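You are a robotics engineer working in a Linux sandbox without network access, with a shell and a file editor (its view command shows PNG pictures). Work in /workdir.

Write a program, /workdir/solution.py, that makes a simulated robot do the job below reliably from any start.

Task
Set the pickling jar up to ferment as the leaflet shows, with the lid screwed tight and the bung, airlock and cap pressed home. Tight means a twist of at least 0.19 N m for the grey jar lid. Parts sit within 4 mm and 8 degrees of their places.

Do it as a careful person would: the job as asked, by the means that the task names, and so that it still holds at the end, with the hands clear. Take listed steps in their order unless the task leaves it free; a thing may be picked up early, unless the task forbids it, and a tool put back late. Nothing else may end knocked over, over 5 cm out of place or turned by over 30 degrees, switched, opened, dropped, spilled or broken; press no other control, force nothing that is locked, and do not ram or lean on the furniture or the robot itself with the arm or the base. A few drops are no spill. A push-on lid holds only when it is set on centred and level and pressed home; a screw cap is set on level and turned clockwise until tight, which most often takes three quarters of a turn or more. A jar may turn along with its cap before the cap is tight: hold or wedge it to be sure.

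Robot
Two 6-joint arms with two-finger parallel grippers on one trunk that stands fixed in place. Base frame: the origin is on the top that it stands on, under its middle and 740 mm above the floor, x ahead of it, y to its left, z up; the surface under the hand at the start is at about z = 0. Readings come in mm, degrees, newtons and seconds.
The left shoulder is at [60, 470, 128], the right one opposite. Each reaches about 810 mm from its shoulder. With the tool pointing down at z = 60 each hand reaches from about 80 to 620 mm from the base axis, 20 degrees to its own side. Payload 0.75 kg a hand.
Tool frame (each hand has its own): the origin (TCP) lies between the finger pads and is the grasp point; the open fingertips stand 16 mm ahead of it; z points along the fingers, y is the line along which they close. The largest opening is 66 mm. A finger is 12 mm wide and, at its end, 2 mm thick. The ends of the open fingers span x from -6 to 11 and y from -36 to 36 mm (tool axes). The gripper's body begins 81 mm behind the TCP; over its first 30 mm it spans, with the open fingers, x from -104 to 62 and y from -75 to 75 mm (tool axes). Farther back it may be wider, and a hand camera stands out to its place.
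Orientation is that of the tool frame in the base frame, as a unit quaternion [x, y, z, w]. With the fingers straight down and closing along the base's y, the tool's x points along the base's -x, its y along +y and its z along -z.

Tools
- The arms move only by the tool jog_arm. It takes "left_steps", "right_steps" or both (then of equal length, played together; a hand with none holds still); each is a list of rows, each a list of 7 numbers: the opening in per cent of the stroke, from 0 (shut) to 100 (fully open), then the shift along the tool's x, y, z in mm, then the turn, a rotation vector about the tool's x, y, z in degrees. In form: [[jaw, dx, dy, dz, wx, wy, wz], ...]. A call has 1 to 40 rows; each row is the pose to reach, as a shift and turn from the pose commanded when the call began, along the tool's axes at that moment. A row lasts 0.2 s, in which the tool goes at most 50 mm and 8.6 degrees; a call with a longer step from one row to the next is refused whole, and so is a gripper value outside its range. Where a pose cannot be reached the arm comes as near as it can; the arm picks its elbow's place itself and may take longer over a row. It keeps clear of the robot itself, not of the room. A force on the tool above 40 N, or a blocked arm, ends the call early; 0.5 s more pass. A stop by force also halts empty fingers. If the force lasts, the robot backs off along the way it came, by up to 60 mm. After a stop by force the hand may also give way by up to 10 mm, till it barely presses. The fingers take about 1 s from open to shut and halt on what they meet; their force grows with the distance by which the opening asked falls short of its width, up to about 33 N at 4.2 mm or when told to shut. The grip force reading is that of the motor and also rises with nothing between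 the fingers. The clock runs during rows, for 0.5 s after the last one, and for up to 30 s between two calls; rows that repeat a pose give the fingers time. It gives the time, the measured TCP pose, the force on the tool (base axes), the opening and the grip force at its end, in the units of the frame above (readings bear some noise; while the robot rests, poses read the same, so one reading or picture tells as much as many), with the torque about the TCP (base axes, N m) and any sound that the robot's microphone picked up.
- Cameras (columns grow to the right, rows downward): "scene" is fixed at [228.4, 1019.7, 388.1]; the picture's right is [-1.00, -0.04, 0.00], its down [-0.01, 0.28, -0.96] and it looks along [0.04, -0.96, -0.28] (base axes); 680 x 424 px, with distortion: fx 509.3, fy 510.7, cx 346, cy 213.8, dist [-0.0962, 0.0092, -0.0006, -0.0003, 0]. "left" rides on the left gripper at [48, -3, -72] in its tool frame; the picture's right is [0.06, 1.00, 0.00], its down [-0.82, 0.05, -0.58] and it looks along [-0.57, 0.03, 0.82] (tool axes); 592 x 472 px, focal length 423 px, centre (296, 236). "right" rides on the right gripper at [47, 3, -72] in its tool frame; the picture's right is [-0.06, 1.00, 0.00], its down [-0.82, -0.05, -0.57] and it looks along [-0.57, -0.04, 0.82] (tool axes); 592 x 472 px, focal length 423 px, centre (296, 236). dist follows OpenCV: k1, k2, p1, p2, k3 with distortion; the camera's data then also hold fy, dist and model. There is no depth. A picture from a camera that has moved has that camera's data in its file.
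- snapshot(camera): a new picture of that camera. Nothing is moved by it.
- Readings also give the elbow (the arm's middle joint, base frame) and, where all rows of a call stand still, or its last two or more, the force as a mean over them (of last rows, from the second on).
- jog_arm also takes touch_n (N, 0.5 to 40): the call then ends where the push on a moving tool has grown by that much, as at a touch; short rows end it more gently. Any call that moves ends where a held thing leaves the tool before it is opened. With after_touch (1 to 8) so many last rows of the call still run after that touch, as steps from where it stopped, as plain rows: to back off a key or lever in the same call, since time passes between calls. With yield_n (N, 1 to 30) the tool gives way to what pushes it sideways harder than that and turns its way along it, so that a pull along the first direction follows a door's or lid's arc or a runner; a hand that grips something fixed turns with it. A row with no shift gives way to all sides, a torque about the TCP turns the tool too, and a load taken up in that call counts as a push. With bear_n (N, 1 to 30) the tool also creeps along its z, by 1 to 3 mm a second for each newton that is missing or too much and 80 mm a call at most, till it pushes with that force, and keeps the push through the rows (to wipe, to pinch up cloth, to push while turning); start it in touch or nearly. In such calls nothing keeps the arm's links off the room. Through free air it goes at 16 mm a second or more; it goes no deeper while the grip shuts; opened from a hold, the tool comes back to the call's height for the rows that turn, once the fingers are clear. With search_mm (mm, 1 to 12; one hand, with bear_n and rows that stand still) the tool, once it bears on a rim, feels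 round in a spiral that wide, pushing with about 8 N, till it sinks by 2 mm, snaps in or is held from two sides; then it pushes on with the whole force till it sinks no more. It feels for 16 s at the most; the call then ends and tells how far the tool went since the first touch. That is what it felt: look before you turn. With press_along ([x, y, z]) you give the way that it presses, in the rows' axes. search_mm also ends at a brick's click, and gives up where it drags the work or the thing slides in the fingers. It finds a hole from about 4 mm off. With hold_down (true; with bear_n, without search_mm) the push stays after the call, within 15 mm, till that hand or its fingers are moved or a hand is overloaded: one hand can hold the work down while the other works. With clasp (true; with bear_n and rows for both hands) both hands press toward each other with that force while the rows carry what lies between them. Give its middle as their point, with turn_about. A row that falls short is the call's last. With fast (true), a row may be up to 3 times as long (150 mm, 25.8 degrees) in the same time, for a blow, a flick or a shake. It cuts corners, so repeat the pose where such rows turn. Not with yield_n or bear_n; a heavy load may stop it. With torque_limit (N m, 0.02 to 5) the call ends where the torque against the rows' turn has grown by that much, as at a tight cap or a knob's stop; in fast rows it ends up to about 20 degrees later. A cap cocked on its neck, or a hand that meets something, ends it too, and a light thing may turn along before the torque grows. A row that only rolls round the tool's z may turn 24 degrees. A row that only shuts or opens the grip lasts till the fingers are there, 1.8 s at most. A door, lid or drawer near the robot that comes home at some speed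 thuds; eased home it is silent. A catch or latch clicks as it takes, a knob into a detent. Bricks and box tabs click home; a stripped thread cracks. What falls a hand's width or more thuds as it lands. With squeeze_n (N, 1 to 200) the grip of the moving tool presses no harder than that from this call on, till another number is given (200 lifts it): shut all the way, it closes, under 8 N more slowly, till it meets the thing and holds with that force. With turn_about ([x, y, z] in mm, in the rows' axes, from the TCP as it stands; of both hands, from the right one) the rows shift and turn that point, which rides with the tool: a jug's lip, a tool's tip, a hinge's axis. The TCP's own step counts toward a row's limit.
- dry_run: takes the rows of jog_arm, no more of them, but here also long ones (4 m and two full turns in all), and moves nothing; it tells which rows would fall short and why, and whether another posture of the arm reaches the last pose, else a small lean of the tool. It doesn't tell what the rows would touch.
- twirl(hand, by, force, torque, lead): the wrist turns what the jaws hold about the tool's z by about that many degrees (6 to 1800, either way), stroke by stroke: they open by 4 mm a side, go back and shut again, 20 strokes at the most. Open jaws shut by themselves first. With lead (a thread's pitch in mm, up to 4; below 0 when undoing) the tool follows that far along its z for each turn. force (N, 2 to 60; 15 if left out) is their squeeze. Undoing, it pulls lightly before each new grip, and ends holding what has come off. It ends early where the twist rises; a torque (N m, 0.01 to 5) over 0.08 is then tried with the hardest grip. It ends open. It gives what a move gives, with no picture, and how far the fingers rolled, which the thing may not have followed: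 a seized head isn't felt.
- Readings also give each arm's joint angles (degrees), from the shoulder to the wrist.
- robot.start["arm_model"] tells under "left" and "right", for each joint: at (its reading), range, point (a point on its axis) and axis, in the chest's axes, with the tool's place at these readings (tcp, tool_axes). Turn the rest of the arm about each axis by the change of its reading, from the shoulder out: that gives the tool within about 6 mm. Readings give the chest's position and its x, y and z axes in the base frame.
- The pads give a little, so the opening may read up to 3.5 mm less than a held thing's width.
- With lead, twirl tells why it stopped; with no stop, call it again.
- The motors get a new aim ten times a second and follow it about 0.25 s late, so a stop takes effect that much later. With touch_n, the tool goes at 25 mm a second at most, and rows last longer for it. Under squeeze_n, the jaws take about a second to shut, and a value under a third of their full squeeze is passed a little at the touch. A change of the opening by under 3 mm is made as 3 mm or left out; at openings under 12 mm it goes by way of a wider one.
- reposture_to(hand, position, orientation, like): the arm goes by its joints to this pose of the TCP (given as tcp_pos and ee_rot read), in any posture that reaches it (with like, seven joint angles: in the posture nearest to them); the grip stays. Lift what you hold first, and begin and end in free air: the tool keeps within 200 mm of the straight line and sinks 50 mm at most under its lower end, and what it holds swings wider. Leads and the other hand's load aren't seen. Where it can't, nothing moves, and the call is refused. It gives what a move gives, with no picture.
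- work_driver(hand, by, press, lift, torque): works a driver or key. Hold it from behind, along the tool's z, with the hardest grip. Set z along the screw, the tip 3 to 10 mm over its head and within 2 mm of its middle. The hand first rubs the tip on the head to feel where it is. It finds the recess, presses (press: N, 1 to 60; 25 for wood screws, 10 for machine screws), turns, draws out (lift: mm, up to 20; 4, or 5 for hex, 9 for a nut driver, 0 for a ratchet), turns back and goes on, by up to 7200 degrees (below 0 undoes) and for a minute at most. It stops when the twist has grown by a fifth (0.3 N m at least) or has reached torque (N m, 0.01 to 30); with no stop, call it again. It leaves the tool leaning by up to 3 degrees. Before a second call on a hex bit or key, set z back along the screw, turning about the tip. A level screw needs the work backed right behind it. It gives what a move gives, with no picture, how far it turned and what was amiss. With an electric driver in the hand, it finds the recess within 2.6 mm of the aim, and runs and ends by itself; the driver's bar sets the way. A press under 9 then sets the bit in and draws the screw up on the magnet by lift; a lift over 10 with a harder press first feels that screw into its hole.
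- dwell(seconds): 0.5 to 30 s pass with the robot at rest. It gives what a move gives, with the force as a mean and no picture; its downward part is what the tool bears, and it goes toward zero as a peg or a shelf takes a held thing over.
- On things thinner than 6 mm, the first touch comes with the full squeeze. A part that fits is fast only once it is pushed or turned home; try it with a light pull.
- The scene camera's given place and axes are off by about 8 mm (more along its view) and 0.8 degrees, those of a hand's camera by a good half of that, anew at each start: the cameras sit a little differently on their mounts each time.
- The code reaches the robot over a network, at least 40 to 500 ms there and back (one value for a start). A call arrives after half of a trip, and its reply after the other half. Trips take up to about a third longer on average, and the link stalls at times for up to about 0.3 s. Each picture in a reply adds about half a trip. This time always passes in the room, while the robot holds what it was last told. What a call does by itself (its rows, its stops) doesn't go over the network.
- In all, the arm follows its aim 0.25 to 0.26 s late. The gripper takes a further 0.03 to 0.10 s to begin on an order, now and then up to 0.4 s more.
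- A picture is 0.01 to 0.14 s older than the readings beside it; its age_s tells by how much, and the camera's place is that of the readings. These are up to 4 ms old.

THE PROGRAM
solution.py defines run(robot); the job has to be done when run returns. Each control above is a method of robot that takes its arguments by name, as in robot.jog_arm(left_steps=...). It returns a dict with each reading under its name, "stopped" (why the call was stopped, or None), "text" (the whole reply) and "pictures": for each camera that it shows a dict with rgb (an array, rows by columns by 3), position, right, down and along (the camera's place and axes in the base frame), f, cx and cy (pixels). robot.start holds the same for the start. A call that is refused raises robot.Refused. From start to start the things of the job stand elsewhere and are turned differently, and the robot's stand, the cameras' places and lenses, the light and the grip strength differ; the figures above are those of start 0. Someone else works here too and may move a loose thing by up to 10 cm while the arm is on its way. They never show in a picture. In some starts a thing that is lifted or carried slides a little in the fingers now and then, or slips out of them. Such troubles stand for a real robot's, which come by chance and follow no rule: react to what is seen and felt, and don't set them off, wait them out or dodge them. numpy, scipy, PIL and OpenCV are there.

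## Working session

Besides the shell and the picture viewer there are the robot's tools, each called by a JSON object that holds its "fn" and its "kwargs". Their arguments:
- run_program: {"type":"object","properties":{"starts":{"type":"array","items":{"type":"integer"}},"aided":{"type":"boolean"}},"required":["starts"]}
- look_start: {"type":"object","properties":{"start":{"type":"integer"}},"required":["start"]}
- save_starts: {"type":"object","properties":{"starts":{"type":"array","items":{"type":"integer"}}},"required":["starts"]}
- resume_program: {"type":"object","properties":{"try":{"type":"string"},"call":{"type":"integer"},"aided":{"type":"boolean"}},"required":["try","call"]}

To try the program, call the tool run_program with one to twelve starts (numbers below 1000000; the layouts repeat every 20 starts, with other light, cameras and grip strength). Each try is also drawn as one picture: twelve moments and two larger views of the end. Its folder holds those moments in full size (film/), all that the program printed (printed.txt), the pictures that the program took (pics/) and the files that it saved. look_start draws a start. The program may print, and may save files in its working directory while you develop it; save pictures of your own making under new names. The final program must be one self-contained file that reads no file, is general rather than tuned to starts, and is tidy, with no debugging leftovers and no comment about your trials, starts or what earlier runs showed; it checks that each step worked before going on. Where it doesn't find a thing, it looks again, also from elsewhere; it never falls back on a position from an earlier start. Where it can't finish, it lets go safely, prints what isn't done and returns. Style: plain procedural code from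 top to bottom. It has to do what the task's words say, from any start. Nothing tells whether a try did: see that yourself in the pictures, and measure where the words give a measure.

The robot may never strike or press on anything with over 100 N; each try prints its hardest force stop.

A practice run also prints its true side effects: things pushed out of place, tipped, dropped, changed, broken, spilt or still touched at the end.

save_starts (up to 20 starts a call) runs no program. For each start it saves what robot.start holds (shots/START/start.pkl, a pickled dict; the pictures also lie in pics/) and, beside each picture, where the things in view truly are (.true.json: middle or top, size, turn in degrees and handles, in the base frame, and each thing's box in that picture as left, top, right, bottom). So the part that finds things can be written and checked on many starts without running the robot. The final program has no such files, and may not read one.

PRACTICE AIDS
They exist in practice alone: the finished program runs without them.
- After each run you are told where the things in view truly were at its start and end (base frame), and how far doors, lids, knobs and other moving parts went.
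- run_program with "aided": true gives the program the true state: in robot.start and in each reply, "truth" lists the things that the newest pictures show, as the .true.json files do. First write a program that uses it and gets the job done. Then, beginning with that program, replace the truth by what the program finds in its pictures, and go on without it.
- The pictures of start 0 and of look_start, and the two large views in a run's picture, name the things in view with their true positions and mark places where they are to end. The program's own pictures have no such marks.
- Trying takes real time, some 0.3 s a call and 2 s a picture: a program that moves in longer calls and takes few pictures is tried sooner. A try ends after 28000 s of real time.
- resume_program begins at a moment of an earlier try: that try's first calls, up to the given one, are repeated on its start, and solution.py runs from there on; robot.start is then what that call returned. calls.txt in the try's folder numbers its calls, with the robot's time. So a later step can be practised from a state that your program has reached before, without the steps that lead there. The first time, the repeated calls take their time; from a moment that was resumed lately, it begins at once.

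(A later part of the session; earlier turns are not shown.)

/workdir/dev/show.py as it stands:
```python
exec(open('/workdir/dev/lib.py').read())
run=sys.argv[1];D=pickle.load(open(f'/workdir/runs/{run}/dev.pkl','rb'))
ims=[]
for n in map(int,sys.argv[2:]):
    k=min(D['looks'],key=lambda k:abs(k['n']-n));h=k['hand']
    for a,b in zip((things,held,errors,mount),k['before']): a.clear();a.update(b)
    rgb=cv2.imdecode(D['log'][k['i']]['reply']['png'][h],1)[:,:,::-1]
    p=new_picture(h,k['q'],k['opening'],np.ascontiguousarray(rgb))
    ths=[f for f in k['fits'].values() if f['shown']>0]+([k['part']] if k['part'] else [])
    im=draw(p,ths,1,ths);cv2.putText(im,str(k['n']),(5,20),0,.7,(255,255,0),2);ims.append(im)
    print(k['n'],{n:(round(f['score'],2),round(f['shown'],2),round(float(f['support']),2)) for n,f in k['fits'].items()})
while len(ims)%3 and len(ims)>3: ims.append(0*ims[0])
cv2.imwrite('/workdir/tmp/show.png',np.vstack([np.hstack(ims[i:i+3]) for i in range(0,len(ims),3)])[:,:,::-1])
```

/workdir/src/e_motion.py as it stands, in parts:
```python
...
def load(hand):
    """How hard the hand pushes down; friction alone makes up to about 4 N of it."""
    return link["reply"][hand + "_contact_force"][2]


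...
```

{"fn": "run_program", "kwargs": {"starts": [66,86,106,62,63,75,79,64,72,76], "aided": true}}

```text
start 66: the program ran to its end; ended at 889 s after 536 calls; force stops 0; side effects: none; picture: runs/019_start66/film.png
truly, at the start (base frame, mm): pickling jar middle [584.0, -113.0, 63.0], turned -121.0 degrees; white press plate middle [218.0, 232.0, 18.0], turned -155.0 degrees; stoneware weight middle [493.0, 87.0, 8.0], turned 7.0 degrees; stoneware weight middle [450.0, 222.0, 8.0], turned -130.0 degrees; green batch collar middle [349.0, 125.0, 8.0], turned -56.0 degrees; blue float middle [329.0, -92.0, 17.0], turned 94.0 degrees; grey jar lid middle [154.0, -117.0, 25.0], turned -161.0 degrees; orange rubber bung middle [275.0, -167.0, 12.0], turned 49.0 degrees; clear airlock middle [244.0, 85.0, 18.0], turned -33.0 degrees; red airlock cap middle [375.0, -16.0, 8.0], turned 42.0 degrees; leaflet middle [611.0, 357.0, 133.0], turned -90.0 degrees
truly, at the end (base frame, mm): pickling jar middle [584.0, -114.0, 63.0], turned -121.0 degrees; white press plate middle [582.0, -114.0, 106.0], turned 114.0 degrees; stoneware weight middle [582.0, -113.0, 100.0], turned 141.0 degrees; green batch collar middle [584.0, -114.0, 138.0], turned -86.0 degrees; blue float middle [584.0, -114.0, 209.0], turned 172.0 degrees; grey jar lid middle [584.0, -114.0, 135.0], turned 79.0 degrees; orange rubber bung middle [584.0, -114.0, 161.0], turned -88.0 degrees; clear airlock middle [584.0, -114.0, 192.0], turned -165.0 degrees; red airlock cap middle [584.0, -114.0, 226.0], turned 87.0 degrees; leaflet middle [611.0, 357.0, 133.0], turned -90.0 degrees
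The fermenter is set up.
2231s real, cpu 43

start 86: the program ran to its end; ended at 600 s after 347 calls; force stops 0; side effects: pickle weight is still touched; picture: runs/019_start86/film.png
truly, at the start (base frame, mm): pickling jar middle [584.0, -114.0, 63.0], turned -121.0 degrees; white press plate middle [218.0, 232.0, 18.0], turned -155.0 degrees; stoneware weight middle [493.0, 86.0, 8.0], turned 7.0 degrees; stoneware weight middle [450.0, 222.0, 8.0], turned -130.0 degrees; green batch collar middle [349.0, 125.0, 8.0], turned -56.0 degrees; blue float middle [329.0, -92.0, 17.0], turned 94.0 degrees; grey jar lid middle [154.0, -117.0, 25.0], turned -161.0 degrees; orange rubber bung middle [275.0, -167.0, 12.0], turned 49.0 degrees; clear airlock middle [244.0, 85.0, 18.0], turned -33.0 degrees; red airlock cap middle [375.0, -16.0, 8.0], turned 42.0 degrees; leaflet middle [611.0, 357.0, 133.0], turned -90.0 degrees
truly, at the end (base frame, mm): pickling jar middle [594.0, -38.0, 63.0], turned -121.0 degrees; white press plate middle [592.0, -38.0, 106.0], turned 104.0 degrees; stoneware weight middle [493.0, 86.0, 8.0], turned 7.0 degrees; stoneware weight middle [590.0, -40.0, 206.0], turned 158.0 degrees; green batch collar middle [349.0, 125.0, 8.0], turned -56.0 degrees; blue float middle [329.0, -92.0, 17.0], turned 94.0 degrees; grey jar lid middle [154.0, -117.0, 25.0], turned -161.0 degrees; orange rubber bung middle [275.0, -167.0, 12.0], turned 49.0 degrees; clear airlock middle [244.0, 85.0, 18.0], turned -33.0 degrees; red airlock cap middle [375.0, -16.0, 8.0], turned 42.0 degrees; leaflet middle [611.0, 357.0, 133.0], turned -90.0 degrees
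plate: the jar has been moved
first weight: the first weight is not where it was
first weight: the first weight does not go in
first weight: the first weight does not go in
first weight: there is no room to set the first weight down
first weight: there is no room to set the first weight down
first weight: there is no room to set the first weight down
first weight: there is no room to set the first weight down
first weight: there is no room to set the first weight down
first weight: there is no room to set the first weight down
first weight: there is no room to set the first weight down
first weight: there is no room to set the first weight down
Stopped, as the first weight could not be fitted.
The hands are not back at rest, as there is no room to set the first weight down.
Not done: first weight, second weight, lid, collar, bung, airlock, float, cap
1293s real, cpu 41

start 106: the program ran to its end; ended at 1057 s after 571 calls; force stops 1, the hardest at 41 N; side effects: none; picture: runs/019_start106/film.png
truly, at the start (base frame, mm): pickling jar middle [584.0, -113.0, 63.0], turned -121.0 degrees; white press plate middle [218.0, 232.0, 18.0], turned -155.0 degrees; stoneware weight middle [493.0, 87.0, 8.0], turned 7.0 degrees; stoneware weight middle [450.0, 222.0, 8.0], turned -130.0 degrees; green batch collar middle [349.0, 125.0, 8.0], turned -56.0 degrees; blue float middle [329.0, -92.0, 17.0], turned 94.0 degrees; grey jar lid middle [154.0, -117.0, 25.0], turned -161.0 degrees; orange rubber bung middle [275.0, -167.0, 12.0], turned 49.0 degrees; clear airlock middle [244.0, 85.0, 18.0], turned -33.0 degrees; red airlock cap middle [375.0, -16.0, 8.0], turned 42.0 degrees; leaflet middle [611.0, 357.0, 133.0], turned -90.0 degrees
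truly, at the end (base frame, mm): pickling jar middle [583.0, -121.0, 63.0], turned -127.0 degrees; white press plate middle [583.0, -122.0, 106.0], turned 31.0 degrees; stoneware weight middle [583.0, -121.0, 100.0], turned 133.0 degrees; green batch collar middle [583.0, -120.0, 138.0], turned -83.0 degrees; blue float middle [582.0, -122.0, 209.0], turned 175.0 degrees; grey jar lid middle [583.0, -121.0, 135.0], turned 87.0 degrees; orange rubber bung middle [583.0, -121.0, 161.0], turned 142.0 degrees; clear airlock middle [583.0, -121.0, 192.0], turned -163.0 degrees; red airlock cap middle [583.0, -121.0, 226.0], turned 87.0 degrees; leaflet middle [611.0, 357.0, 133.0], turned -90.0 degrees
plate: the plate is not where it was
lid: the lid is not seen in its place
The fermenter is set up.
2297s real, cpu 44

start 62: the program ran to its end; ended at 608 s after 371 calls; force stops 0; side effects: none; picture: runs/019_start62/film.png
truly, at the start (base frame, mm): pickling jar middle [309.0, 3.0, 63.0], turned 105.0 degrees; white press plate middle [110.0, 148.0, 18.0], turned 64.0 degrees; stoneware weight middle [348.0, 422.0, 8.0], turned -38.0 degrees; stoneware weight middle [265.0, 414.0, 8.0], turned 63.0 degrees; green batch collar middle [280.0, 213.0, 8.0], turned 98.0 degrees; blue float middle [194.0, -37.0, 17.0], turned 109.0 degrees; grey jar lid middle [484.0, -5.0, 25.0], turned 27.0 degrees; orange rubber bung middle [363.0, -166.0, 12.0], turned 74.0 degrees; clear airlock middle [505.0, 191.0, 18.0], turned 160.0 degrees; red airlock cap middle [369.0, 135.0, 8.0], turned -105.0 degrees; leaflet middle [538.0, 473.0, 133.0], turned -103.0 degrees
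truly, at the end (base frame, mm): pickling jar middle [308.0, 3.0, 63.0], turned 103.0 degrees; white press plate middle [309.0, 1.0, 106.0], turned 78.0 degrees; stoneware weight middle [310.0, 1.0, 100.0], turned 17.0 degrees; green batch collar middle [309.0, 3.0, 138.0], turned 99.0 degrees; blue float middle [309.0, 3.0, 209.0], turned 91.0 degrees; grey jar lid middle [308.0, 3.0, 135.0], turned 177.0 degrees; orange rubber bung middle [308.0, 3.0, 161.0], turned 143.0 degrees; clear airlock middle [308.0, 3.0, 192.0], turned 45.0 degrees; red airlock cap middle [308.0, 3.0, 226.0], turned -90.0 degrees; leaflet middle [538.0, 473.0, 133.0], turned -103.0 degrees
bung: the bung is not where it was
The fermenter is set up.
1447s real, cpu 45

start 63: the program ran to its end; ended at 520 s after 333 calls; force stops 0; side effects: none; picture: runs/019_start63/film.png
truly, at the start (base frame, mm): pickling jar middle [141.0, -3.0, 63.0], turned -82.0 degrees; white press plate middle [198.0, 187.0, 18.0], turned 3.0 degrees; stoneware weight middle [494.0, 6.0, 8.0], turned 90.0 degrees; stoneware weight middle [327.0, 246.0, 8.0], turned 70.0 degrees; green batch collar middle [220.0, 382.0, 8.0], turned -68.0 degrees; blue float middle [241.0, -357.0, 17.0], turned 62.0 degrees; grey jar lid middle [326.0, -276.0, 25.0], turned -4.0 degrees; orange rubber bung middle [288.0, 72.0, 12.0], turned -175.0 degrees; clear airlock middle [200.0, -237.0, 18.0], turned 31.0 degrees; red airlock cap middle [346.0, 3.0, 8.0], turned -51.0 degrees; leaflet middle [574.0, 315.0, 133.0], turned -91.0 degrees
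truly, at the end (base frame, mm): pickling jar middle [140.0, -4.0, 63.0], turned -82.0 degrees; white press plate middle [140.0, -3.0, 106.0], turned -13.0 degrees; stoneware weight middle [141.0, -3.0, 100.0], turned 39.0 degrees; green batch collar middle [140.0, -4.0, 138.0], turned -113.0 degrees; blue float middle [140.0, -4.0, 209.0], turned 108.0 degrees; grey jar lid middle [140.0, -4.0, 135.0], turned -155.0 degrees; orange rubber bung middle [140.0, -4.0, 161.0], turned 173.0 degrees; clear airlock middle [140.0, -4.0, 192.0], turned -24.0 degrees; red airlock cap middle [140.0, -4.0, 226.0], turned -36.0 degrees; leaflet middle [574.0, 315.0, 133.0], turned -91.0 degrees
The fermenter is set up.
1197s real, cpu 32

start 75: the program ran to its end; ended at 724 s after 412 calls; force stops 0; side effects: none; picture: runs/019_start75/film.png
truly, at the start (base frame, mm): pickling jar middle [407.0, 117.0, 63.0], turned 93.0 degrees; white press plate middle [183.0, 189.0, 18.0], turned 69.0 degrees; stoneware weight middle [213.0, 77.0, 8.0], turned 154.0 degrees; stoneware weight middle [256.0, 390.0, 8.0], turned -21.0 degrees; green batch collar middle [255.0, 304.0, 8.0], turned 6.0 degrees; blue float middle [547.0, -96.0, 17.0], turned 34.0 degrees; grey jar lid middle [285.0, -316.0, 25.0], turned -138.0 degrees; orange rubber bung middle [102.0, -38.0, 12.0], turned -148.0 degrees; clear airlock middle [306.0, 43.0, 18.0], turned -92.0 degrees; red airlock cap middle [276.0, -167.0, 8.0], turned -138.0 degrees; leaflet middle [591.0, 316.0, 133.0], turned -92.0 degrees
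truly, at the end (base frame, mm): pickling jar middle [407.0, 117.0, 63.0], turned 93.0 degrees; white press plate middle [407.0, 116.0, 106.0], turned 86.0 degrees; stoneware weight middle [408.0, 115.0, 100.0], turned -51.0 degrees; green batch collar middle [408.0, 117.0, 138.0], turned 6.0 degrees; blue float middle [407.0, 117.0, 209.0], turned 95.0 degrees; grey jar lid middle [407.0, 117.0, 135.0], turned 117.0 degrees; orange rubber bung middle [407.0, 117.0, 161.0], turned -102.0 degrees; clear airlock middle [407.0, 117.0, 192.0], turned -152.0 degrees; red airlock cap middle [407.0, 117.0, 226.0], turned -108.0 degrees; leaflet middle [591.0, 316.0, 133.0], turned -92.0 degrees
The fermenter is set up.
1602s real, cpu 35

start 79: the program ran to its end; ended at 564 s after 380 calls; force stops 0; side effects: none; picture: runs/019_start79/film.png
truly, at the start (base frame, mm): pickling jar middle [367.0, 137.0, 63.0], turned -76.0 degrees; white press plate middle [223.0, 208.0, 18.0], turned 82.0 degrees; stoneware weight middle [359.0, 273.0, 8.0], turned -13.0 degrees; stoneware weight middle [181.0, 103.0, 8.0], turned 106.0 degrees; green batch collar middle [256.0, 373.0, 8.0], turned 97.0 degrees; blue float middle [578.0, 20.0, 17.0], turned -113.0 degrees; grey jar lid middle [252.0, -16.0, 25.0], turned 88.0 degrees; orange rubber bung middle [195.0, -180.0, 12.0], turned -34.0 degrees; clear airlock middle [147.0, -106.0, 18.0], turned 141.0 degrees; red airlock cap middle [444.0, -257.0, 8.0], turned 165.0 degrees; leaflet middle [575.0, 501.0, 133.0], turned -89.0 degrees
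truly, at the end (base frame, mm): pickling jar middle [367.0, 137.0, 63.0], turned -76.0 degrees; white press plate middle [367.0, 136.0, 106.0], turned 97.0 degrees; stoneware weight middle [368.0, 135.0, 100.0], turned -28.0 degrees; green batch collar middle [367.0, 137.0, 138.0], turned 88.0 degrees; blue float middle [367.0, 137.0, 209.0], turned -102.0 degrees; grey jar lid middle [367.0, 137.0, 135.0], turned -77.0 degrees; orange rubber bung middle [367.0, 137.0, 161.0], turned -4.0 degrees; clear airlock middle [367.0, 137.0, 192.0], turned 43.0 degrees; red airlock cap middle [367.0, 137.0, 226.0], turned -120.0 degrees; leaflet middle [575.0, 501.0, 133.0], turned -89.0 degrees
lid: the lid is not where it was
The fermenter is set up.
1357s real, cpu 36

start 64: the program ran to its end; ended at 617 s after 390 calls; force stops 0; side effects: none; picture: runs/019_start64/film.png
truly, at the start (base frame, mm): pickling jar middle [344.0, 35.0, 63.0], turned 112.0 degrees; white press plate middle [234.0, 376.0, 18.0], turned 148.0 degrees; stoneware weight middle [287.0, 203.0, 8.0], turned -161.0 degrees; stoneware weight middle [407.0, 209.0, 8.0], turned 104.0 degrees; green batch collar middle [188.0, 60.0, 8.0], turned 104.0 degrees; blue float middle [574.0, -166.0, 17.0], turned -16.0 degrees; grey jar lid middle [165.0, -142.0, 25.0], turned -39.0 degrees; orange rubber bung middle [468.0, -299.0, 12.0], turned 55.0 degrees; clear airlock middle [241.0, -313.0, 18.0], turned -77.0 degrees; red airlock cap middle [483.0, -42.0, 8.0], turned 161.0 degrees; leaflet middle [610.0, 252.0, 133.0], turned -103.0 degrees
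truly, at the end (base frame, mm): pickling jar middle [345.0, 39.0, 63.0], turned 116.0 degrees; white press plate middle [346.0, 39.0, 106.0], turned 121.0 degrees; stoneware weight middle [345.0, 39.0, 100.0], turned -172.0 degrees; green batch collar middle [346.0, 39.0, 138.0], turned 119.0 degrees; blue float middle [347.0, 40.0, 209.0], turned 3.0 degrees; grey jar lid middle [345.0, 39.0, 135.0], turned 160.0 degrees; orange rubber bung middle [345.0, 39.0, 161.0], turned 52.0 degrees; clear airlock middle [345.0, 39.0, 192.0], turned -136.0 degrees; red airlock cap middle [345.0, 39.0, 226.0], turned 161.0 degrees; leaflet middle [610.0, 252.0, 133.0], turned -103.0 degrees
collar: the collar is not where it was
The fermenter is set up.
1455s real, cpu 39

start 72: the program ran to its end; ended at 616 s after 372 calls; force stops 0; side effects: none; picture: runs/019_start72/film.png
truly, at the start (base frame, mm): pickling jar middle [277.0, -4.0, 63.0], turned -21.0 degrees; white press plate middle [403.0, 256.0, 18.0], turned -123.0 degrees; stoneware weight middle [238.0, 138.0, 8.0], turned -23.0 degrees; stoneware weight middle [346.0, 127.0, 8.0], turned 8.0 degrees; green batch collar middle [289.0, 245.0, 8.0], turned -24.0 degrees; blue float middle [449.0, -68.0, 17.0], turned -125.0 degrees; grey jar lid middle [183.0, -211.0, 25.0], turned 78.0 degrees; orange rubber bung middle [584.0, -296.0, 12.0], turned -74.0 degrees; clear airlock middle [473.0, 18.0, 18.0], turned 134.0 degrees; red airlock cap middle [528.0, -168.0, 8.0], turned -168.0 degrees; leaflet middle [598.0, 172.0, 133.0], turned -86.0 degrees
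truly, at the end (base frame, mm): pickling jar middle [276.0, -4.0, 63.0], turned -21.0 degrees; white press plate middle [278.0, -4.0, 106.0], turned -153.0 degrees; stoneware weight middle [279.0, -4.0, 100.0], turned -9.0 degrees; green batch collar middle [276.0, -5.0, 138.0], turned -39.0 degrees; blue float middle [276.0, -4.0, 209.0], turned -108.0 degrees; grey jar lid middle [276.0, -4.0, 135.0], turned -132.0 degrees; orange rubber bung middle [276.0, -4.0, 161.0], turned -31.0 degrees; clear airlock middle [276.0, -4.0, 192.0], turned -165.0 degrees; red airlock cap middle [276.0, -4.0, 226.0], turned -137.0 degrees
plate: the jar is not where it was
lid: the lid is not where it was
The fermenter is set up.
1338s real, cpu 33

start 76: the program ran to its end; ended at 555 s after 365 calls; force stops 1, the hardest at 40 N; side effects: none; picture: runs/019_start76/film.png
truly, at the start (base frame, mm): pickling jar middle [324.0, 17.0, 63.0], turned 12.0 degrees; white press plate middle [311.0, 211.0, 18.0], turned -122.0 degrees; stoneware weight middle [141.0, 141.0, 8.0], turned 128.0 degrees; stoneware weight middle [202.0, 277.0, 8.0], turned 147.0 degrees; green batch collar middle [475.0, 214.0, 8.0], turned 30.0 degrees; blue float middle [535.0, -16.0, 17.0], turned 165.0 degrees; grey jar lid middle [178.0, -193.0, 25.0], turned 7.0 degrees; orange rubber bung middle [321.0, -194.0, 12.0], turned 6.0 degrees; clear airlock middle [447.0, -320.0, 18.0], turned 100.0 degrees; red airlock cap middle [405.0, -371.0, 8.0], turned 144.0 degrees; leaflet middle [649.0, 326.0, 133.0], turned -93.0 degrees
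truly, at the end (base frame, mm): pickling jar middle [323.0, 17.0, 63.0], turned 12.0 degrees; white press plate middle [324.0, 16.0, 106.0], turned -135.0 degrees; stoneware weight middle [323.0, 16.0, 100.0], turned 148.0 degrees; green batch collar middle [324.0, 16.0, 138.0], turned 1.0 degrees; blue float middle [324.0, 15.0, 209.0], turned -176.0 degrees; grey jar lid middle [323.0, 17.0, 135.0], turned 171.0 degrees; orange rubber bung middle [323.0, 17.0, 161.0], turned 25.0 degrees; clear airlock middle [323.0, 17.0, 192.0], turned -90.0 degrees; red airlock cap middle [323.0, 17.0, 226.0], turned 69.0 degrees; leaflet middle [649.0, 326.0, 133.0], turned -93.0 degrees
The fermenter is set up.
1274s real, cpu 30
```

```bash
cd /workdir; cat runs/019_start86/notes.txt | cut -c1-220 | awk '/plan|TROUBLE|placed|lower|down|after trim|found/' | head -70; for s in 66 106 62 63 75 79 64 72 76; do grep "placed second" runs/019_start$s/notes.txt | cut -c1-200; done; python3 dev/presses.py 019 2>/dev/null
```

```text
[23 49] plan plate left 20 0.0 -120.0 -135.0 6.48 (array([140., 120.,  18.]), array([0., 0., 1.]))
[33 65]     lower 3 miss [-1.8 -0.7  0.9] F 2.7 None
[34 66]     lower 0 miss [-1.3 -0.  -0. ] F 6.0 None
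[35 68]     lower -2 miss [-0.8 -0.2  1.6] F 16.7 None
[38 72] plan plate right 20 30.0 105.0 30.0 3.06 None
[45 86] TROUBLE the jar has been moved
[48 92] found jar [598.7 -29.4  43. ] [0. 0. 1.]
[55 107] found plate [137.6 119.3  18. ] [0. 0. 1.]
[55 107] plan plate right 20 40.0 135.0 45.0 14.03 None
[77 146]    after trim base [-0.4  0.2 42. ] tilt [-0.1 -0.2] F [2.4, 3.1, 3.1] Mz 0.02 open 11.6
[78 148]     lower 122 miss [ 0.2  0.5 -5.8] F 2.2 None
[79 151]     lower 90 miss [0.3 1.  5.5] F 1.9 None
[80 152]     lower 87.5 miss [ 1.1 -0.7  4.2] F 0.7 None
[81 155]     lower 85.5 miss [ 1.8 -0.9  4.1] F 1.2 None
[81 155]    down base [ 2.  -0.6  1.7] tilt [-0.3 -0.6] F [-4.5, -3.9, 1.2] Mz -0.13 open 11.6
[86 161] placed plate mine [  0.6  -2.8 105.7] true [([1.0, 0.0, 106.0], 0, 99.0)] jar [594.0, -38.0, 63.0] -121.0
[86 161] plan first weight left 10 0.0 -90.0 -135.0 22.24 (array([140. , 200. ,   7.5]), array([0., 0., 1.]))
[101 188]     lower 3 miss [-0.7 -0.1 -0. ] F 3.1 None
[102 189]     lower 0 miss [-0.1 -0.3  0.3] F 17.2 None
[105 194] plan first weight right 10 40.0 105.0 45.0 18.88 None
[116 216] TROUBLE the first weight is not where it was
[119 223] found jar [596.1 -28.7  43. ] [0. 0. 1.]
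[126 239] found first weight [140.5 197.6   7.5] [0. 0. 1.]
[128 242] plan first weight right 10 40.0 60.0 45.0 19.2 None
[153 284]    after trim base [ 0.3 -0.8 25.6] tilt [0.1 0.2] F [11.3, 7.0, 0.1] Mz 0.0 open 45.6
[154 286]     lower 120 miss [-1.3  1.5  4.4] F 2.3 None
[155 289]     lower 104 miss [0.7 0.1 5.5] F 5.6 None
[155 289]    down base [0.7 0.3 5.6] tilt [-0.1 -0.5] F [3.0, 2.9, 5.6] Mz 0.04 open 45.6
[163 296]    after trim base [-0.5  0.2 24.8] tilt [-0. -0.] F [10.8, 8.2, -0.2] Mz 0.02 open 45.6
[164 299]     lower 120 miss [ 0.6 -0.8  2.9] F 2.3 None
[165 301]     lower 104 miss [1.9 0.8 4.8] F 10.5 None
[165 301]    down base [2.  0.9 4.9] tilt [-0.5 -0.4] F [7.7, 4.0, 10.5] Mz 0.06 open 45.6
[170 306]    after trim base [-1.9 -2.  26.2] tilt [0.2 0.1] F [8.1, 6.4, -0.9] Mz -0.02 open 45.6
[171 307]     lower 120 miss [-0.7  0.3  0.8] F 1.2 None
[172 310]     lower 104 miss [0.7 0.4 6.4] F 4.4 None
[172 310]    down base [-0.9 -1.1  6.5] tilt [-0.5 -0.7] F [-1.8, -1.1, 4.4] Mz -0.1 open 45.6
[178 316]    after trim base [ 2.1  1.9 24.8] tilt [0.2 0.1] F [-10.2, -7.3, -3.7] Mz -0.04 open 45.6
[179 318]     lower 120 miss [-0.2 -0.5  0.5] F 1.7 None
[180 320]     lower 104 miss [-1.2  1.6  6.3] F 2.1 None
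[180 320]    down base [0.6 3.5 6.3] tilt [-0.2 -0.4] F [12.6, 8.3, 2.1] Mz 0.05 open 45.6
[188 328]    after trim base [-0.3  1.5 25.6] tilt [0.4 0.2] F [-2.3, -1.1, -3.9] Mz 0.0 open 45.6
[189 330]     lower 120 miss [ 0.7 -0.3  3.5] F 1.0 None
[190 333]     lower 104 miss [1.1 0.2 7. ] F 6.1 None
[190 333]    down base [-0.1  1.8  7.2] tilt [-0.8 -0.8] F [1.7, 0.6, 6.1] Mz -0.01 open 45.6
[198 341]    after trim base [ 1.2 -1.6 27. ] tilt [-0.3 -0. ] F [-0.7, 0.1, -4.1] Mz -0.01 open 45.6
[199 344]     lower 120 miss [ 1.2 -0.8  1.7] F 1.9 None
[200 346]     lower 104 miss [ 3.5  0.8 17.6] F 10.3 None
[200 346]    down base [ 5.4 -0.2 17.9] tilt [-1.7 -1.4] F [1.2, -0.3, 10.3] Mz 0.0 open 45.6
[208 354]    after trim base [-3.8 -3.9 21.4] tilt [0.2 0.5] F [-5.1, -4.0, -1.9] Mz 0.03 open 45.6
[209 356]     lower 120 miss [ 0.  -0.4  2.3] F 1.1 None
[210 359]     lower 104 miss [ 1.9  1.1 17.6] F 12.6 None
[210 359]    down base [-1.2 -2.  17.8] tilt [-1.4 -1.3] F [6.0, 3.8, 12.6] Mz 0.03 open 45.6
[218 367]    after trim base [ 3.3  3.6 27. ] tilt [0.2 0.2] F [3.8, 2.5, -1.5] Mz 0.01 open 45.6
[219 369]     lower 120 miss [ 0.3 -0.3  8.7] F 1.2 None
[220 373]     lower 104 miss [ 0.7  0.4 12.8] F 7.7 None
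[220 373]    down base [ 4.4  4.2 12.9] tilt [-0.5 -0.7] F [-6.0, -3.1, 7.7] Mz -0.01 open 45.6
[221 374] TROUBLE the first weight does not go in
[225 390]     lower 3 miss [0.5 0.8 2. ] F 1.3 None
[226 391]     lower 0 miss [ 0.3 -0.3  1.9] F 4.8 None
[227 393]     lower -2 miss [0.5 0.2 3.9] F 5.1 None
[232 402] found jar [595.6 -28.2  43. ] [0. 0. 1.]
[255 459] found first weight [142.  198.9   7.5] [0. 0. 1.]
[257 464] plan first weight right 10 -40.0 -75.0 -150.0 21.52 None
[280 512]    after trim base [ 0.3 -0.1 24. ] tilt [0.9 0.9] F [10.2, 7.9, -0.2] Mz -0.02 open 46.1
[281 514]     lower 120 miss [-0.3  0.4 -1.1] F 1.0 None
[282 517]     lower 104 miss [2.1 0.2 7.5] F 8.2 None
[282 517]    down base [2.3 0.3 7.6] tilt [-0.8 -0.5] F [6.0, 4.9, 8.2] Mz 0.1 open 46.1
[290 525]    after trim base [ 0.3  0.6 23.8] tilt [-0.8 -0.7] F [-3.7, -2.9, -1.0] Mz 0.01 open 46.1
[291 527]     lower 120 miss [-0.5 -1.4  1.2] F -1.5 None
[292 529]     lower 104 miss [1.2 0.9 6.8] F 14.4 None
[147 286] placed second weight mine [ -2.4  -3.2 114.4] true [([-2.0, -2.0, 115.0], 0, -84.0), ([-1.0, 1.0, 100.0], 0, 142.0)] jar [584.0, -113.0, 63.0] -121.0
[180 382] placed second weight mine [ -0.6  -2.6 114.1] true [([1.0, -2.0, 115.0], 0, -67.0), ([0.0, 0.0, 100.0], 0, 140.0)] jar [584.0, -113.0, 63.0] -120.0
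[91 148] placed second weight mine [  0.7  -1.8 114.6] true [([2.0, -3.0, 115.0], 0, -53.0), ([2.0, -2.0, 100.0], 0, 18.0)] jar [309.0, 3.0, 63.0] 105.0
[91 152] placed second weight mine [  1.7  -0.3 114.6] true [([-1.0, 1.0, 115.0], 0, 135.0), ([0.0, 0.0, 100.0], 0, 40.0)] jar [141.0, -3.0, 63.0] -82.0
[107 188] placed second weight mine [  0.3   0.2 114.4] true [([0.0, -1.0, 115.0], 0, -176.0), ([0.0, -2.0, 100.0], 0, -51.0)] jar [408.0, 117.0, 63.0] 93.0
[92 137] placed second weight mine [  0.5  -0.9 114.5] true [([1.0, -2.0, 100.0], 0, -28.0), ([1.0, -1.0, 115.0], 0, 136.0)] jar [367.0, 137.0, 63.0] -76.0
[96 156] placed second weight mine [ -0.3  -0.4 114.6] true [([0.0, 0.0, 100.0], 0, -176.0), ([1.0, 0.0, 115.0], 0, 89.0)] jar [344.0, 35.0, 63.0] 113.0
[115 200] placed second weight mine [  0.2   0.5 114.5] true [([1.0, 0.0, 115.0], 0, -24.0), ([2.0, 0.0, 100.0], 0, -9.0)] jar [277.0, -4.0, 63.0] -21.0
[95 140] placed second weight mine [  0.9  -1.6 114.7] true [([1.0, -1.0, 115.0], 0, 143.0), ([0.0, -1.0, 100.0], 0, 148.0)] jar [324.0, 16.0, 63.0] 12.0
runs/019_start106
 r t30 |l 2,1,-0.2 F2,17 |b -1,1,-0.7 F2,13 |b -2,1,-0.7 F15,22 |b -2,1,-0.9 F15,28 |b -2,1,-1.0 F17,34 SNAP |b -1,1,-1.2 F7,3 STOP
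 r t40 |b -1,1,-5.2 F2,14 |b -3,1,-5.9 F4,23 SNAP |b -3,1,-6.3 F14,31
 r t40 |b -2,0,-0.5 F-4,10 SNAP |b -2,1,-1.5 F2,16
runs/019_start62
 l t10 |l 0,0,-1.5 F5,16 |b -2,1,-2.3 F1,10 SNAP |b -1,0,-2.9 F7,20
 l t15 |l 1,-1,-2.7 F5,12 |b 1,-1,-3.0 F8,16 |b -1,-0,-3.6 F3,22 SNAP |b -1,-0,-4.2 F13,32
 l t15 |l 1,0,-1.8 F4,8 |b 0,0,-2.1 F7,15 SNAP |b -0,0,-3.2 F13,25
runs/019_start63
 l t0 |l 1,-1,-0.8 F5,8 |b 1,-1,-0.9 F7,17 |b 0,-1,-1.0 F2,18 |b -0,-1,-1.3 F13,29 SNAP |b -0,-0,-2.1 F13,34
 l t10 |b -1,1,-3.2 F3,13 SNAP |b -1,1,-3.9 F7,20
 r t5 |l -0,-1,-0.4 F1,10 |b -1,-1,-0.6 F-3,7 |b -1,-1,-1.5 F9,24 SNAP |b -1,-1,-2.0 F4,25
runs/019_start64
 l t5 |l 1,0,-1.4 F-1,9 |b -1,-0,-1.8 F-2,6 |b -1,-0,-2.2 F-1,13 SNAP |b 0,0,-2.6 F13,28
 l t15 |l 2,-0,-1.7 F5,12 |b -0,0,-2.3 F2,13 SNAP |b 0,-0,-3.0 F4,17
 l t15 |b -2,-0,-2.4 F-2,7 |b -2,-0,-2.8 F2,16 SNAP |b -2,-0,-3.9 F9,26
runs/019_start66
 r t35 |l 2,0,-2.7 F0,11 |b -1,1,-3.4 F-1,13 |b -1,0,-3.5 F11,24 SNAP |b -1,0,-3.5 F11,25
 r t40 |b -2,2,-0.8 F-7,10 |b -2,2,-1.1 F5,21 SNAP |b -1,2,-1.4 F14,29
 r t40 |b -2,-1,-0.1 F-6,8 |b -3,-1,-1.1 F-2,13 SNAP |b -2,-1,-1.6 F13,32
runs/019_start72
 r t5 |l -1,-0,-3.4 F1,7 |b -2,-0,-3.6 F3,12 |b -2,-0,-4.6 F4,22 SNAP |b -2,-1,-4.8 F12,31
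 r t15 |b -0,-0,-2.0 F8,18 SNAP |b -1,0,-3.0 F4,17
 r t15 |l 0,-1,-1.3 F3,15 |b -1,-1,-1.5 F-1,7 |b -1,-1,-1.9 F9,22 SNAP |b -1,-1,-3.0 F9,23
runs/019_start75
 l t5 |l 1,0,-1.3 F-0,12 |b 0,1,-1.5 F0,8 |b -1,1,-2.2 F2,19 SNAP |b -0,0,-2.6 F6,20
 l t10 |l 0,-1,-1.4 F4,13 |b -2,-1,-1.6 F-6,6 |b -2,-0,-2.3 F2,20 SNAP |b -2,-1,-3.0 F6,22
 l t10 |b -1,-0,-3.8 F-8,5 |b -1,-0,-4.0 F1,16 SNAP |b -1,-0,-5.3 F2,20
runs/019_start76
 l t10 |l -1,-0,-1.7 F8,14 |b -2,-0,-1.7 F-5,4 |b -2,-0,-1.8 F4,18 SNAP |b -1,0,-2.4 F12,21
 l t15 |b -2,-0,-1.8 F-1,9 |b -3,-0,-2.4 F0,16 SNAP |b -2,-0,-2.8 F7,27
 l t15 |l 0,1,-3.7 F5,18 |b -1,1,-3.8 F-4,8 |b -1,1,-3.9 F-1,17 |b -2,1,-4.4 F-3,21 SNAP |b -2,1,-3.9 F-1,-1 STOP
runs/019_start79
 l t0 |l -1,0,-1.4 F0,10 |b -1,0,-1.4 F0,7 |b -1,0,-1.6 F5,18 |b -2,-0,-1.9 F3,20 SNAP |b -1,-0,-2.5 F11,28
 l t5 |l -1,-1,-2.4 F2,8 |b -2,-1,-2.6 F4,14 SNAP |b -1,-1,-3.6 F9,21
 l t5 |l 1,-1,-2.0 F-1,14 |b -0,-1,-2.0 F-4,6 SNAP |b -0,-0,-3.4 F9,17
```

View /workdir/runs/019_start86/film.png

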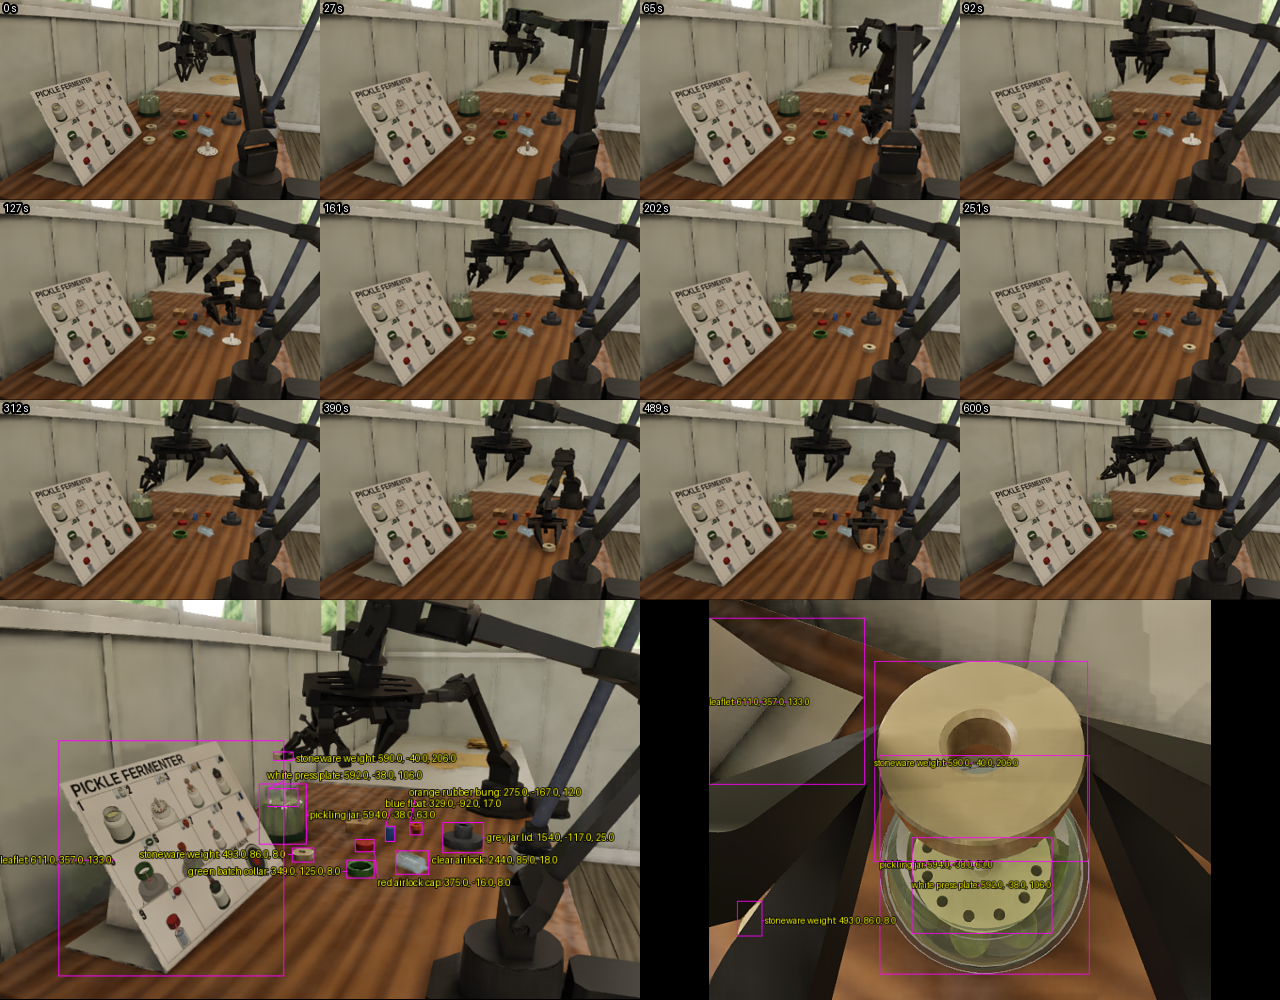

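```bash
cd /workdir; cat > dev/troubles.py <<'E'
import sys,glob,re,pickle,numpy as np
for run in sorted(glob.glob(f'/workdir/runs/{sys.argv[1]}_start*')):
    L=open(run+'/notes.txt').read().split('\n')
    D=pickle.load(open(run+'/dev.pkl','rb'))
    for j,l in enumerate(L):
        if 'TROUBLE' in l:
            print(run[-9:],l[:100])
            for m in L[max(j-2,0):j]: print('       ',m[:150])
            f=[m for m in L[j:] if ' found ' in m][:2]
            print('       ',[m[:60] for m in f])
E
python3 dev/troubles.py 019 | grep -v start86 | awk '/_start86/{next} 1' | head -60 | cut -c1-200
```

```text
_start106 [50 107] TROUBLE the plate is not where it was
        [48 105]    look r 
        [50 107]    look r 
        ['[56 120] found jar [ 587.8 -104.2   43. ] [0. 0. 1.]', '[63 137] found plate [100.1  24.8  18. ] [0. 0. 1.]']
_start106 [354 659] TROUBLE the lid is not seen in its place
        [352 655]    look r plate:0.41/0.2[-6.2 -0.8  6.7] lid:0.84/1.0[-1.2  1.4 -0.3]
        [354 659]    look r lid:0.85/1.0[-1.2 -0.9  0.5]
        ['[358 666] found jar [ 587.4 -113.5   43. ] [0. 0. 1.]']
9_start62 [204 314] TROUBLE the bung is not where it was
        [202 312]    look r 
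        [204 314]    look r 
        ['[215 340] found jar [302.5   1.7  43. ] [0. 0. 1.]', '[222 357] found bung [ 267.2 -127.    14.9] [ 0.8 -0.6  0. ]']
9_start64 [196 297] TROUBLE the collar is not where it was
        [194 296]    look l 
        [196 297]    look l 
        ['[202 310] found jar [346.5  43.4  43. ] [0. 0. 1.]', '[209 328] found collar [208.3 128.1   8. ] [0. 0. 1.]']
9_start72 [30 66] TROUBLE the jar is not where it was
        [28 64]    look l 
        [30 66]    look l 
        ['[34 78] found jar [283.3  -0.8  43. ] [0. 0. 1.]', '[41 96] found plate [408.5 256.4  18. ] [0. 0. 1.]']
9_start72 [124 218] TROUBLE the lid is not where it was
        [122 216]    look r jar:0.97/0.7[ 0.2  1.8 -0.7]
        [124 218]    look r jar:1.00/0.7[ 0.1  0.8 -1.2]
        ['[126 221] found jar [282.5  -2.   43. ] [0. 0. 1.]', '[132 233] found lid [ 121.1 -189.7   25. ] [0. 0. 1.]']
9_start79 [100 151] TROUBLE the lid is not where it was
        [98 149]    look l lid:0.21/0.9[ 6.4 10.9  0.7]
        [100 151]    look l 
        ['[102 154] found jar [371.2 138.9  43. ] [0. 0. 1.]', '[109 169] found lid [255.5  65.8  25. ] [0. 0. 1.]']
        [43 85]    look r 
        [45 86]    look r 
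        ['[48 92] found jar [598.7 -29.4  43. ] [0. 0. 1.]', '[55 107] found plate [137.6 119.3  18. ] [0. 0. 1.]']
        [114 215]    look r first :0.45/1.0[ 1.5 -2.7  1.2]
        [116 216]    look r first :0.48/1.0[ 0.9 -0.6  0.4]
        ['[119 223] found jar [596.1 -28.7  43. ] [0. 0. 1.]', '[126 239] found first weight [140.5 197.6   7.5] [0. 0. 1.]']
        [220 373]     lower 104 miss [ 0.7  0.4 12.8] F 7.7 None
        [220 373]    down base [ 4.4  4.2 12.9] tilt [-0.5 -0.7] F [-6.0, -3.1, 7.7] Mz -0.01 open 45.6
        ['[232 402] found jar [595.6 -28.2  43. ] [0. 0. 1.]', '[255 459] found first weight [142.  198.9   7.5] [0. 0. 1.]']
        [345 596]     lower 104 miss [ 0.7  1.5 15.4] F 12.6 None
        [345 596]    down base [-3.4 -0.9 15.6] tilt [-1.5 -0.4] F [-1.2, -0.9, 12.6] Mz -0.08 open 45.6
        []
        [345 596]    down base [-3.4 -0.9 15.6] tilt [-1.5 -0.4] F [-1.2, -0.9, 12.6] Mz -0.08 open 45.6
        [346 598] TROUBLE the first weight does not go in
        []
        [346 598] TROUBLE the first weight does not go in
        [347 600] TROUBLE there is no room to set the first weight down
        []
        [347 600] TROUBLE there is no room to set the first weight down
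        [347 600] TROUBLE there is no room to set the first weight down
        []
        [347 600] TROUBLE there is no room to set the first weight down
        [347 600] TROUBLE there is no room to set the first weight down
        []
        [347 600] TROUBLE there is no room to set the first weight down
        [347 600] TROUBLE there is no room to set the first weight down
        []
        [347 600] TROUBLE there is no room to set the first weight down
        [347 600] TROUBLE there is no room to set the first weight down
        []
        [347 600] TROUBLE there is no room to set the first weight down
        [347 600] TROUBLE there is no room to set the first weight down
```

```bash
cd /workdir; sed -n 1,12p runs/019_start72/notes.txt | cut -c1-200; python3 dev/show.py 019_start72 26 30 34; cp tmp/show.png tmp/show1.png; python3 dev/show.py 019_start86 114 126 128;  python3 -c "
import cv2,numpy as np
cv2.imwrite('/workdir/tmp/show.png',np.vstack([cv2.imread('/workdir/tmp/show1.png'),cv2.imread('/workdir/tmp/show.png')]))"
```

```text
[23 51] plan plate left 20 -5.0 -165.0 165.0 0.19 None
[25 55]    look l jar:0.88/1.0[ 1.3 -1.8  3.4]
[28 64]    look l 
[30 66]    look l 
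[30 66] TROUBLE the jar is not where it was
[34 78]    look r jar:1.00/1.0[-0.7 -0.7  6.4]
[34 78] found jar [283.3  -0.8  43. ] [0. 0. 1.]
[36 82]    look r jar:0.98/1.0[-1.2 -3.3  3.5]
[38 87]    look r jar:0.96/1.0[-1.4 -0.9  2. ]
[41 96]    look l 
[41 96] found plate [408.5 256.4  18. ] [0. 0. 1.]
[41 96] plan plate left 20 5.0 -30.0 -60.0 0.1 None
25 {'jar': (0.7, np.float64(1.0), 0.88), 'second weight': (0.83, np.float64(0.83), 0.96), 'lid': (0.92, np.float64(1.0), 0.96), 'float': (0.93, np.float64(0.5), 0.91)}
30 {'jar': (0.89, 0.0, 0.0), 'plate': (0.95, np.float64(0.25), 1.0), 'first weight': (0.72, np.float64(1.0), 0.96), 'second weight': (0.78, np.float64(1.0), 0.88), 'collar': (0.93, np.float64(0.43), 1.0), 'float': (0.89, np.float64(0.34), 1.0)}
34 {'jar': (0.81, np.float64(1.0), 1.0), 'first weight': (0.87, np.float64(0.88), 0.89), 'second weight': (0.78, np.float64(1.0), 0.94), 'collar': (0.86, np.float64(1.0), 0.94), 'airlock': (0.95, np.float64(0.5), 0.82), 'float': (0.0, 0.0, 0.0)}
114 {'first weight': (0.51, np.float64(1.0), 0.45)}
126 {'jar': (0.0, 0.0, 0.0), 'second weight': (0.0, 0.0, 0.0), 'lid': (0.97, np.float64(1.0), 0.96), 'collar': (0.14, 0.0, 0.0), 'bung': (0.86, np.float64(1.0), 0.93), 'airlock': (0.96, np.float64(1.0), 0.89), 'float': (0.79, np.float64(1.0), 1.0), 'cap': (0.93, np.float64(1.0), 1.0)}
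128 {'lid': (0.97, np.float64(0.83), 0.89), 'collar': (0.0, 0.0, 0.0), 'bung': (0.37, 0.0, 0.0), 'airlock': (0.96, np.float64(1.0), 0.89), 'float': (0.88, np.float64(0.59), 1.0), 'cap': (0.94, np.float64(0.45), 1.0), 'first weight': (0.78, np.float64(1.0), 0.96)}
```

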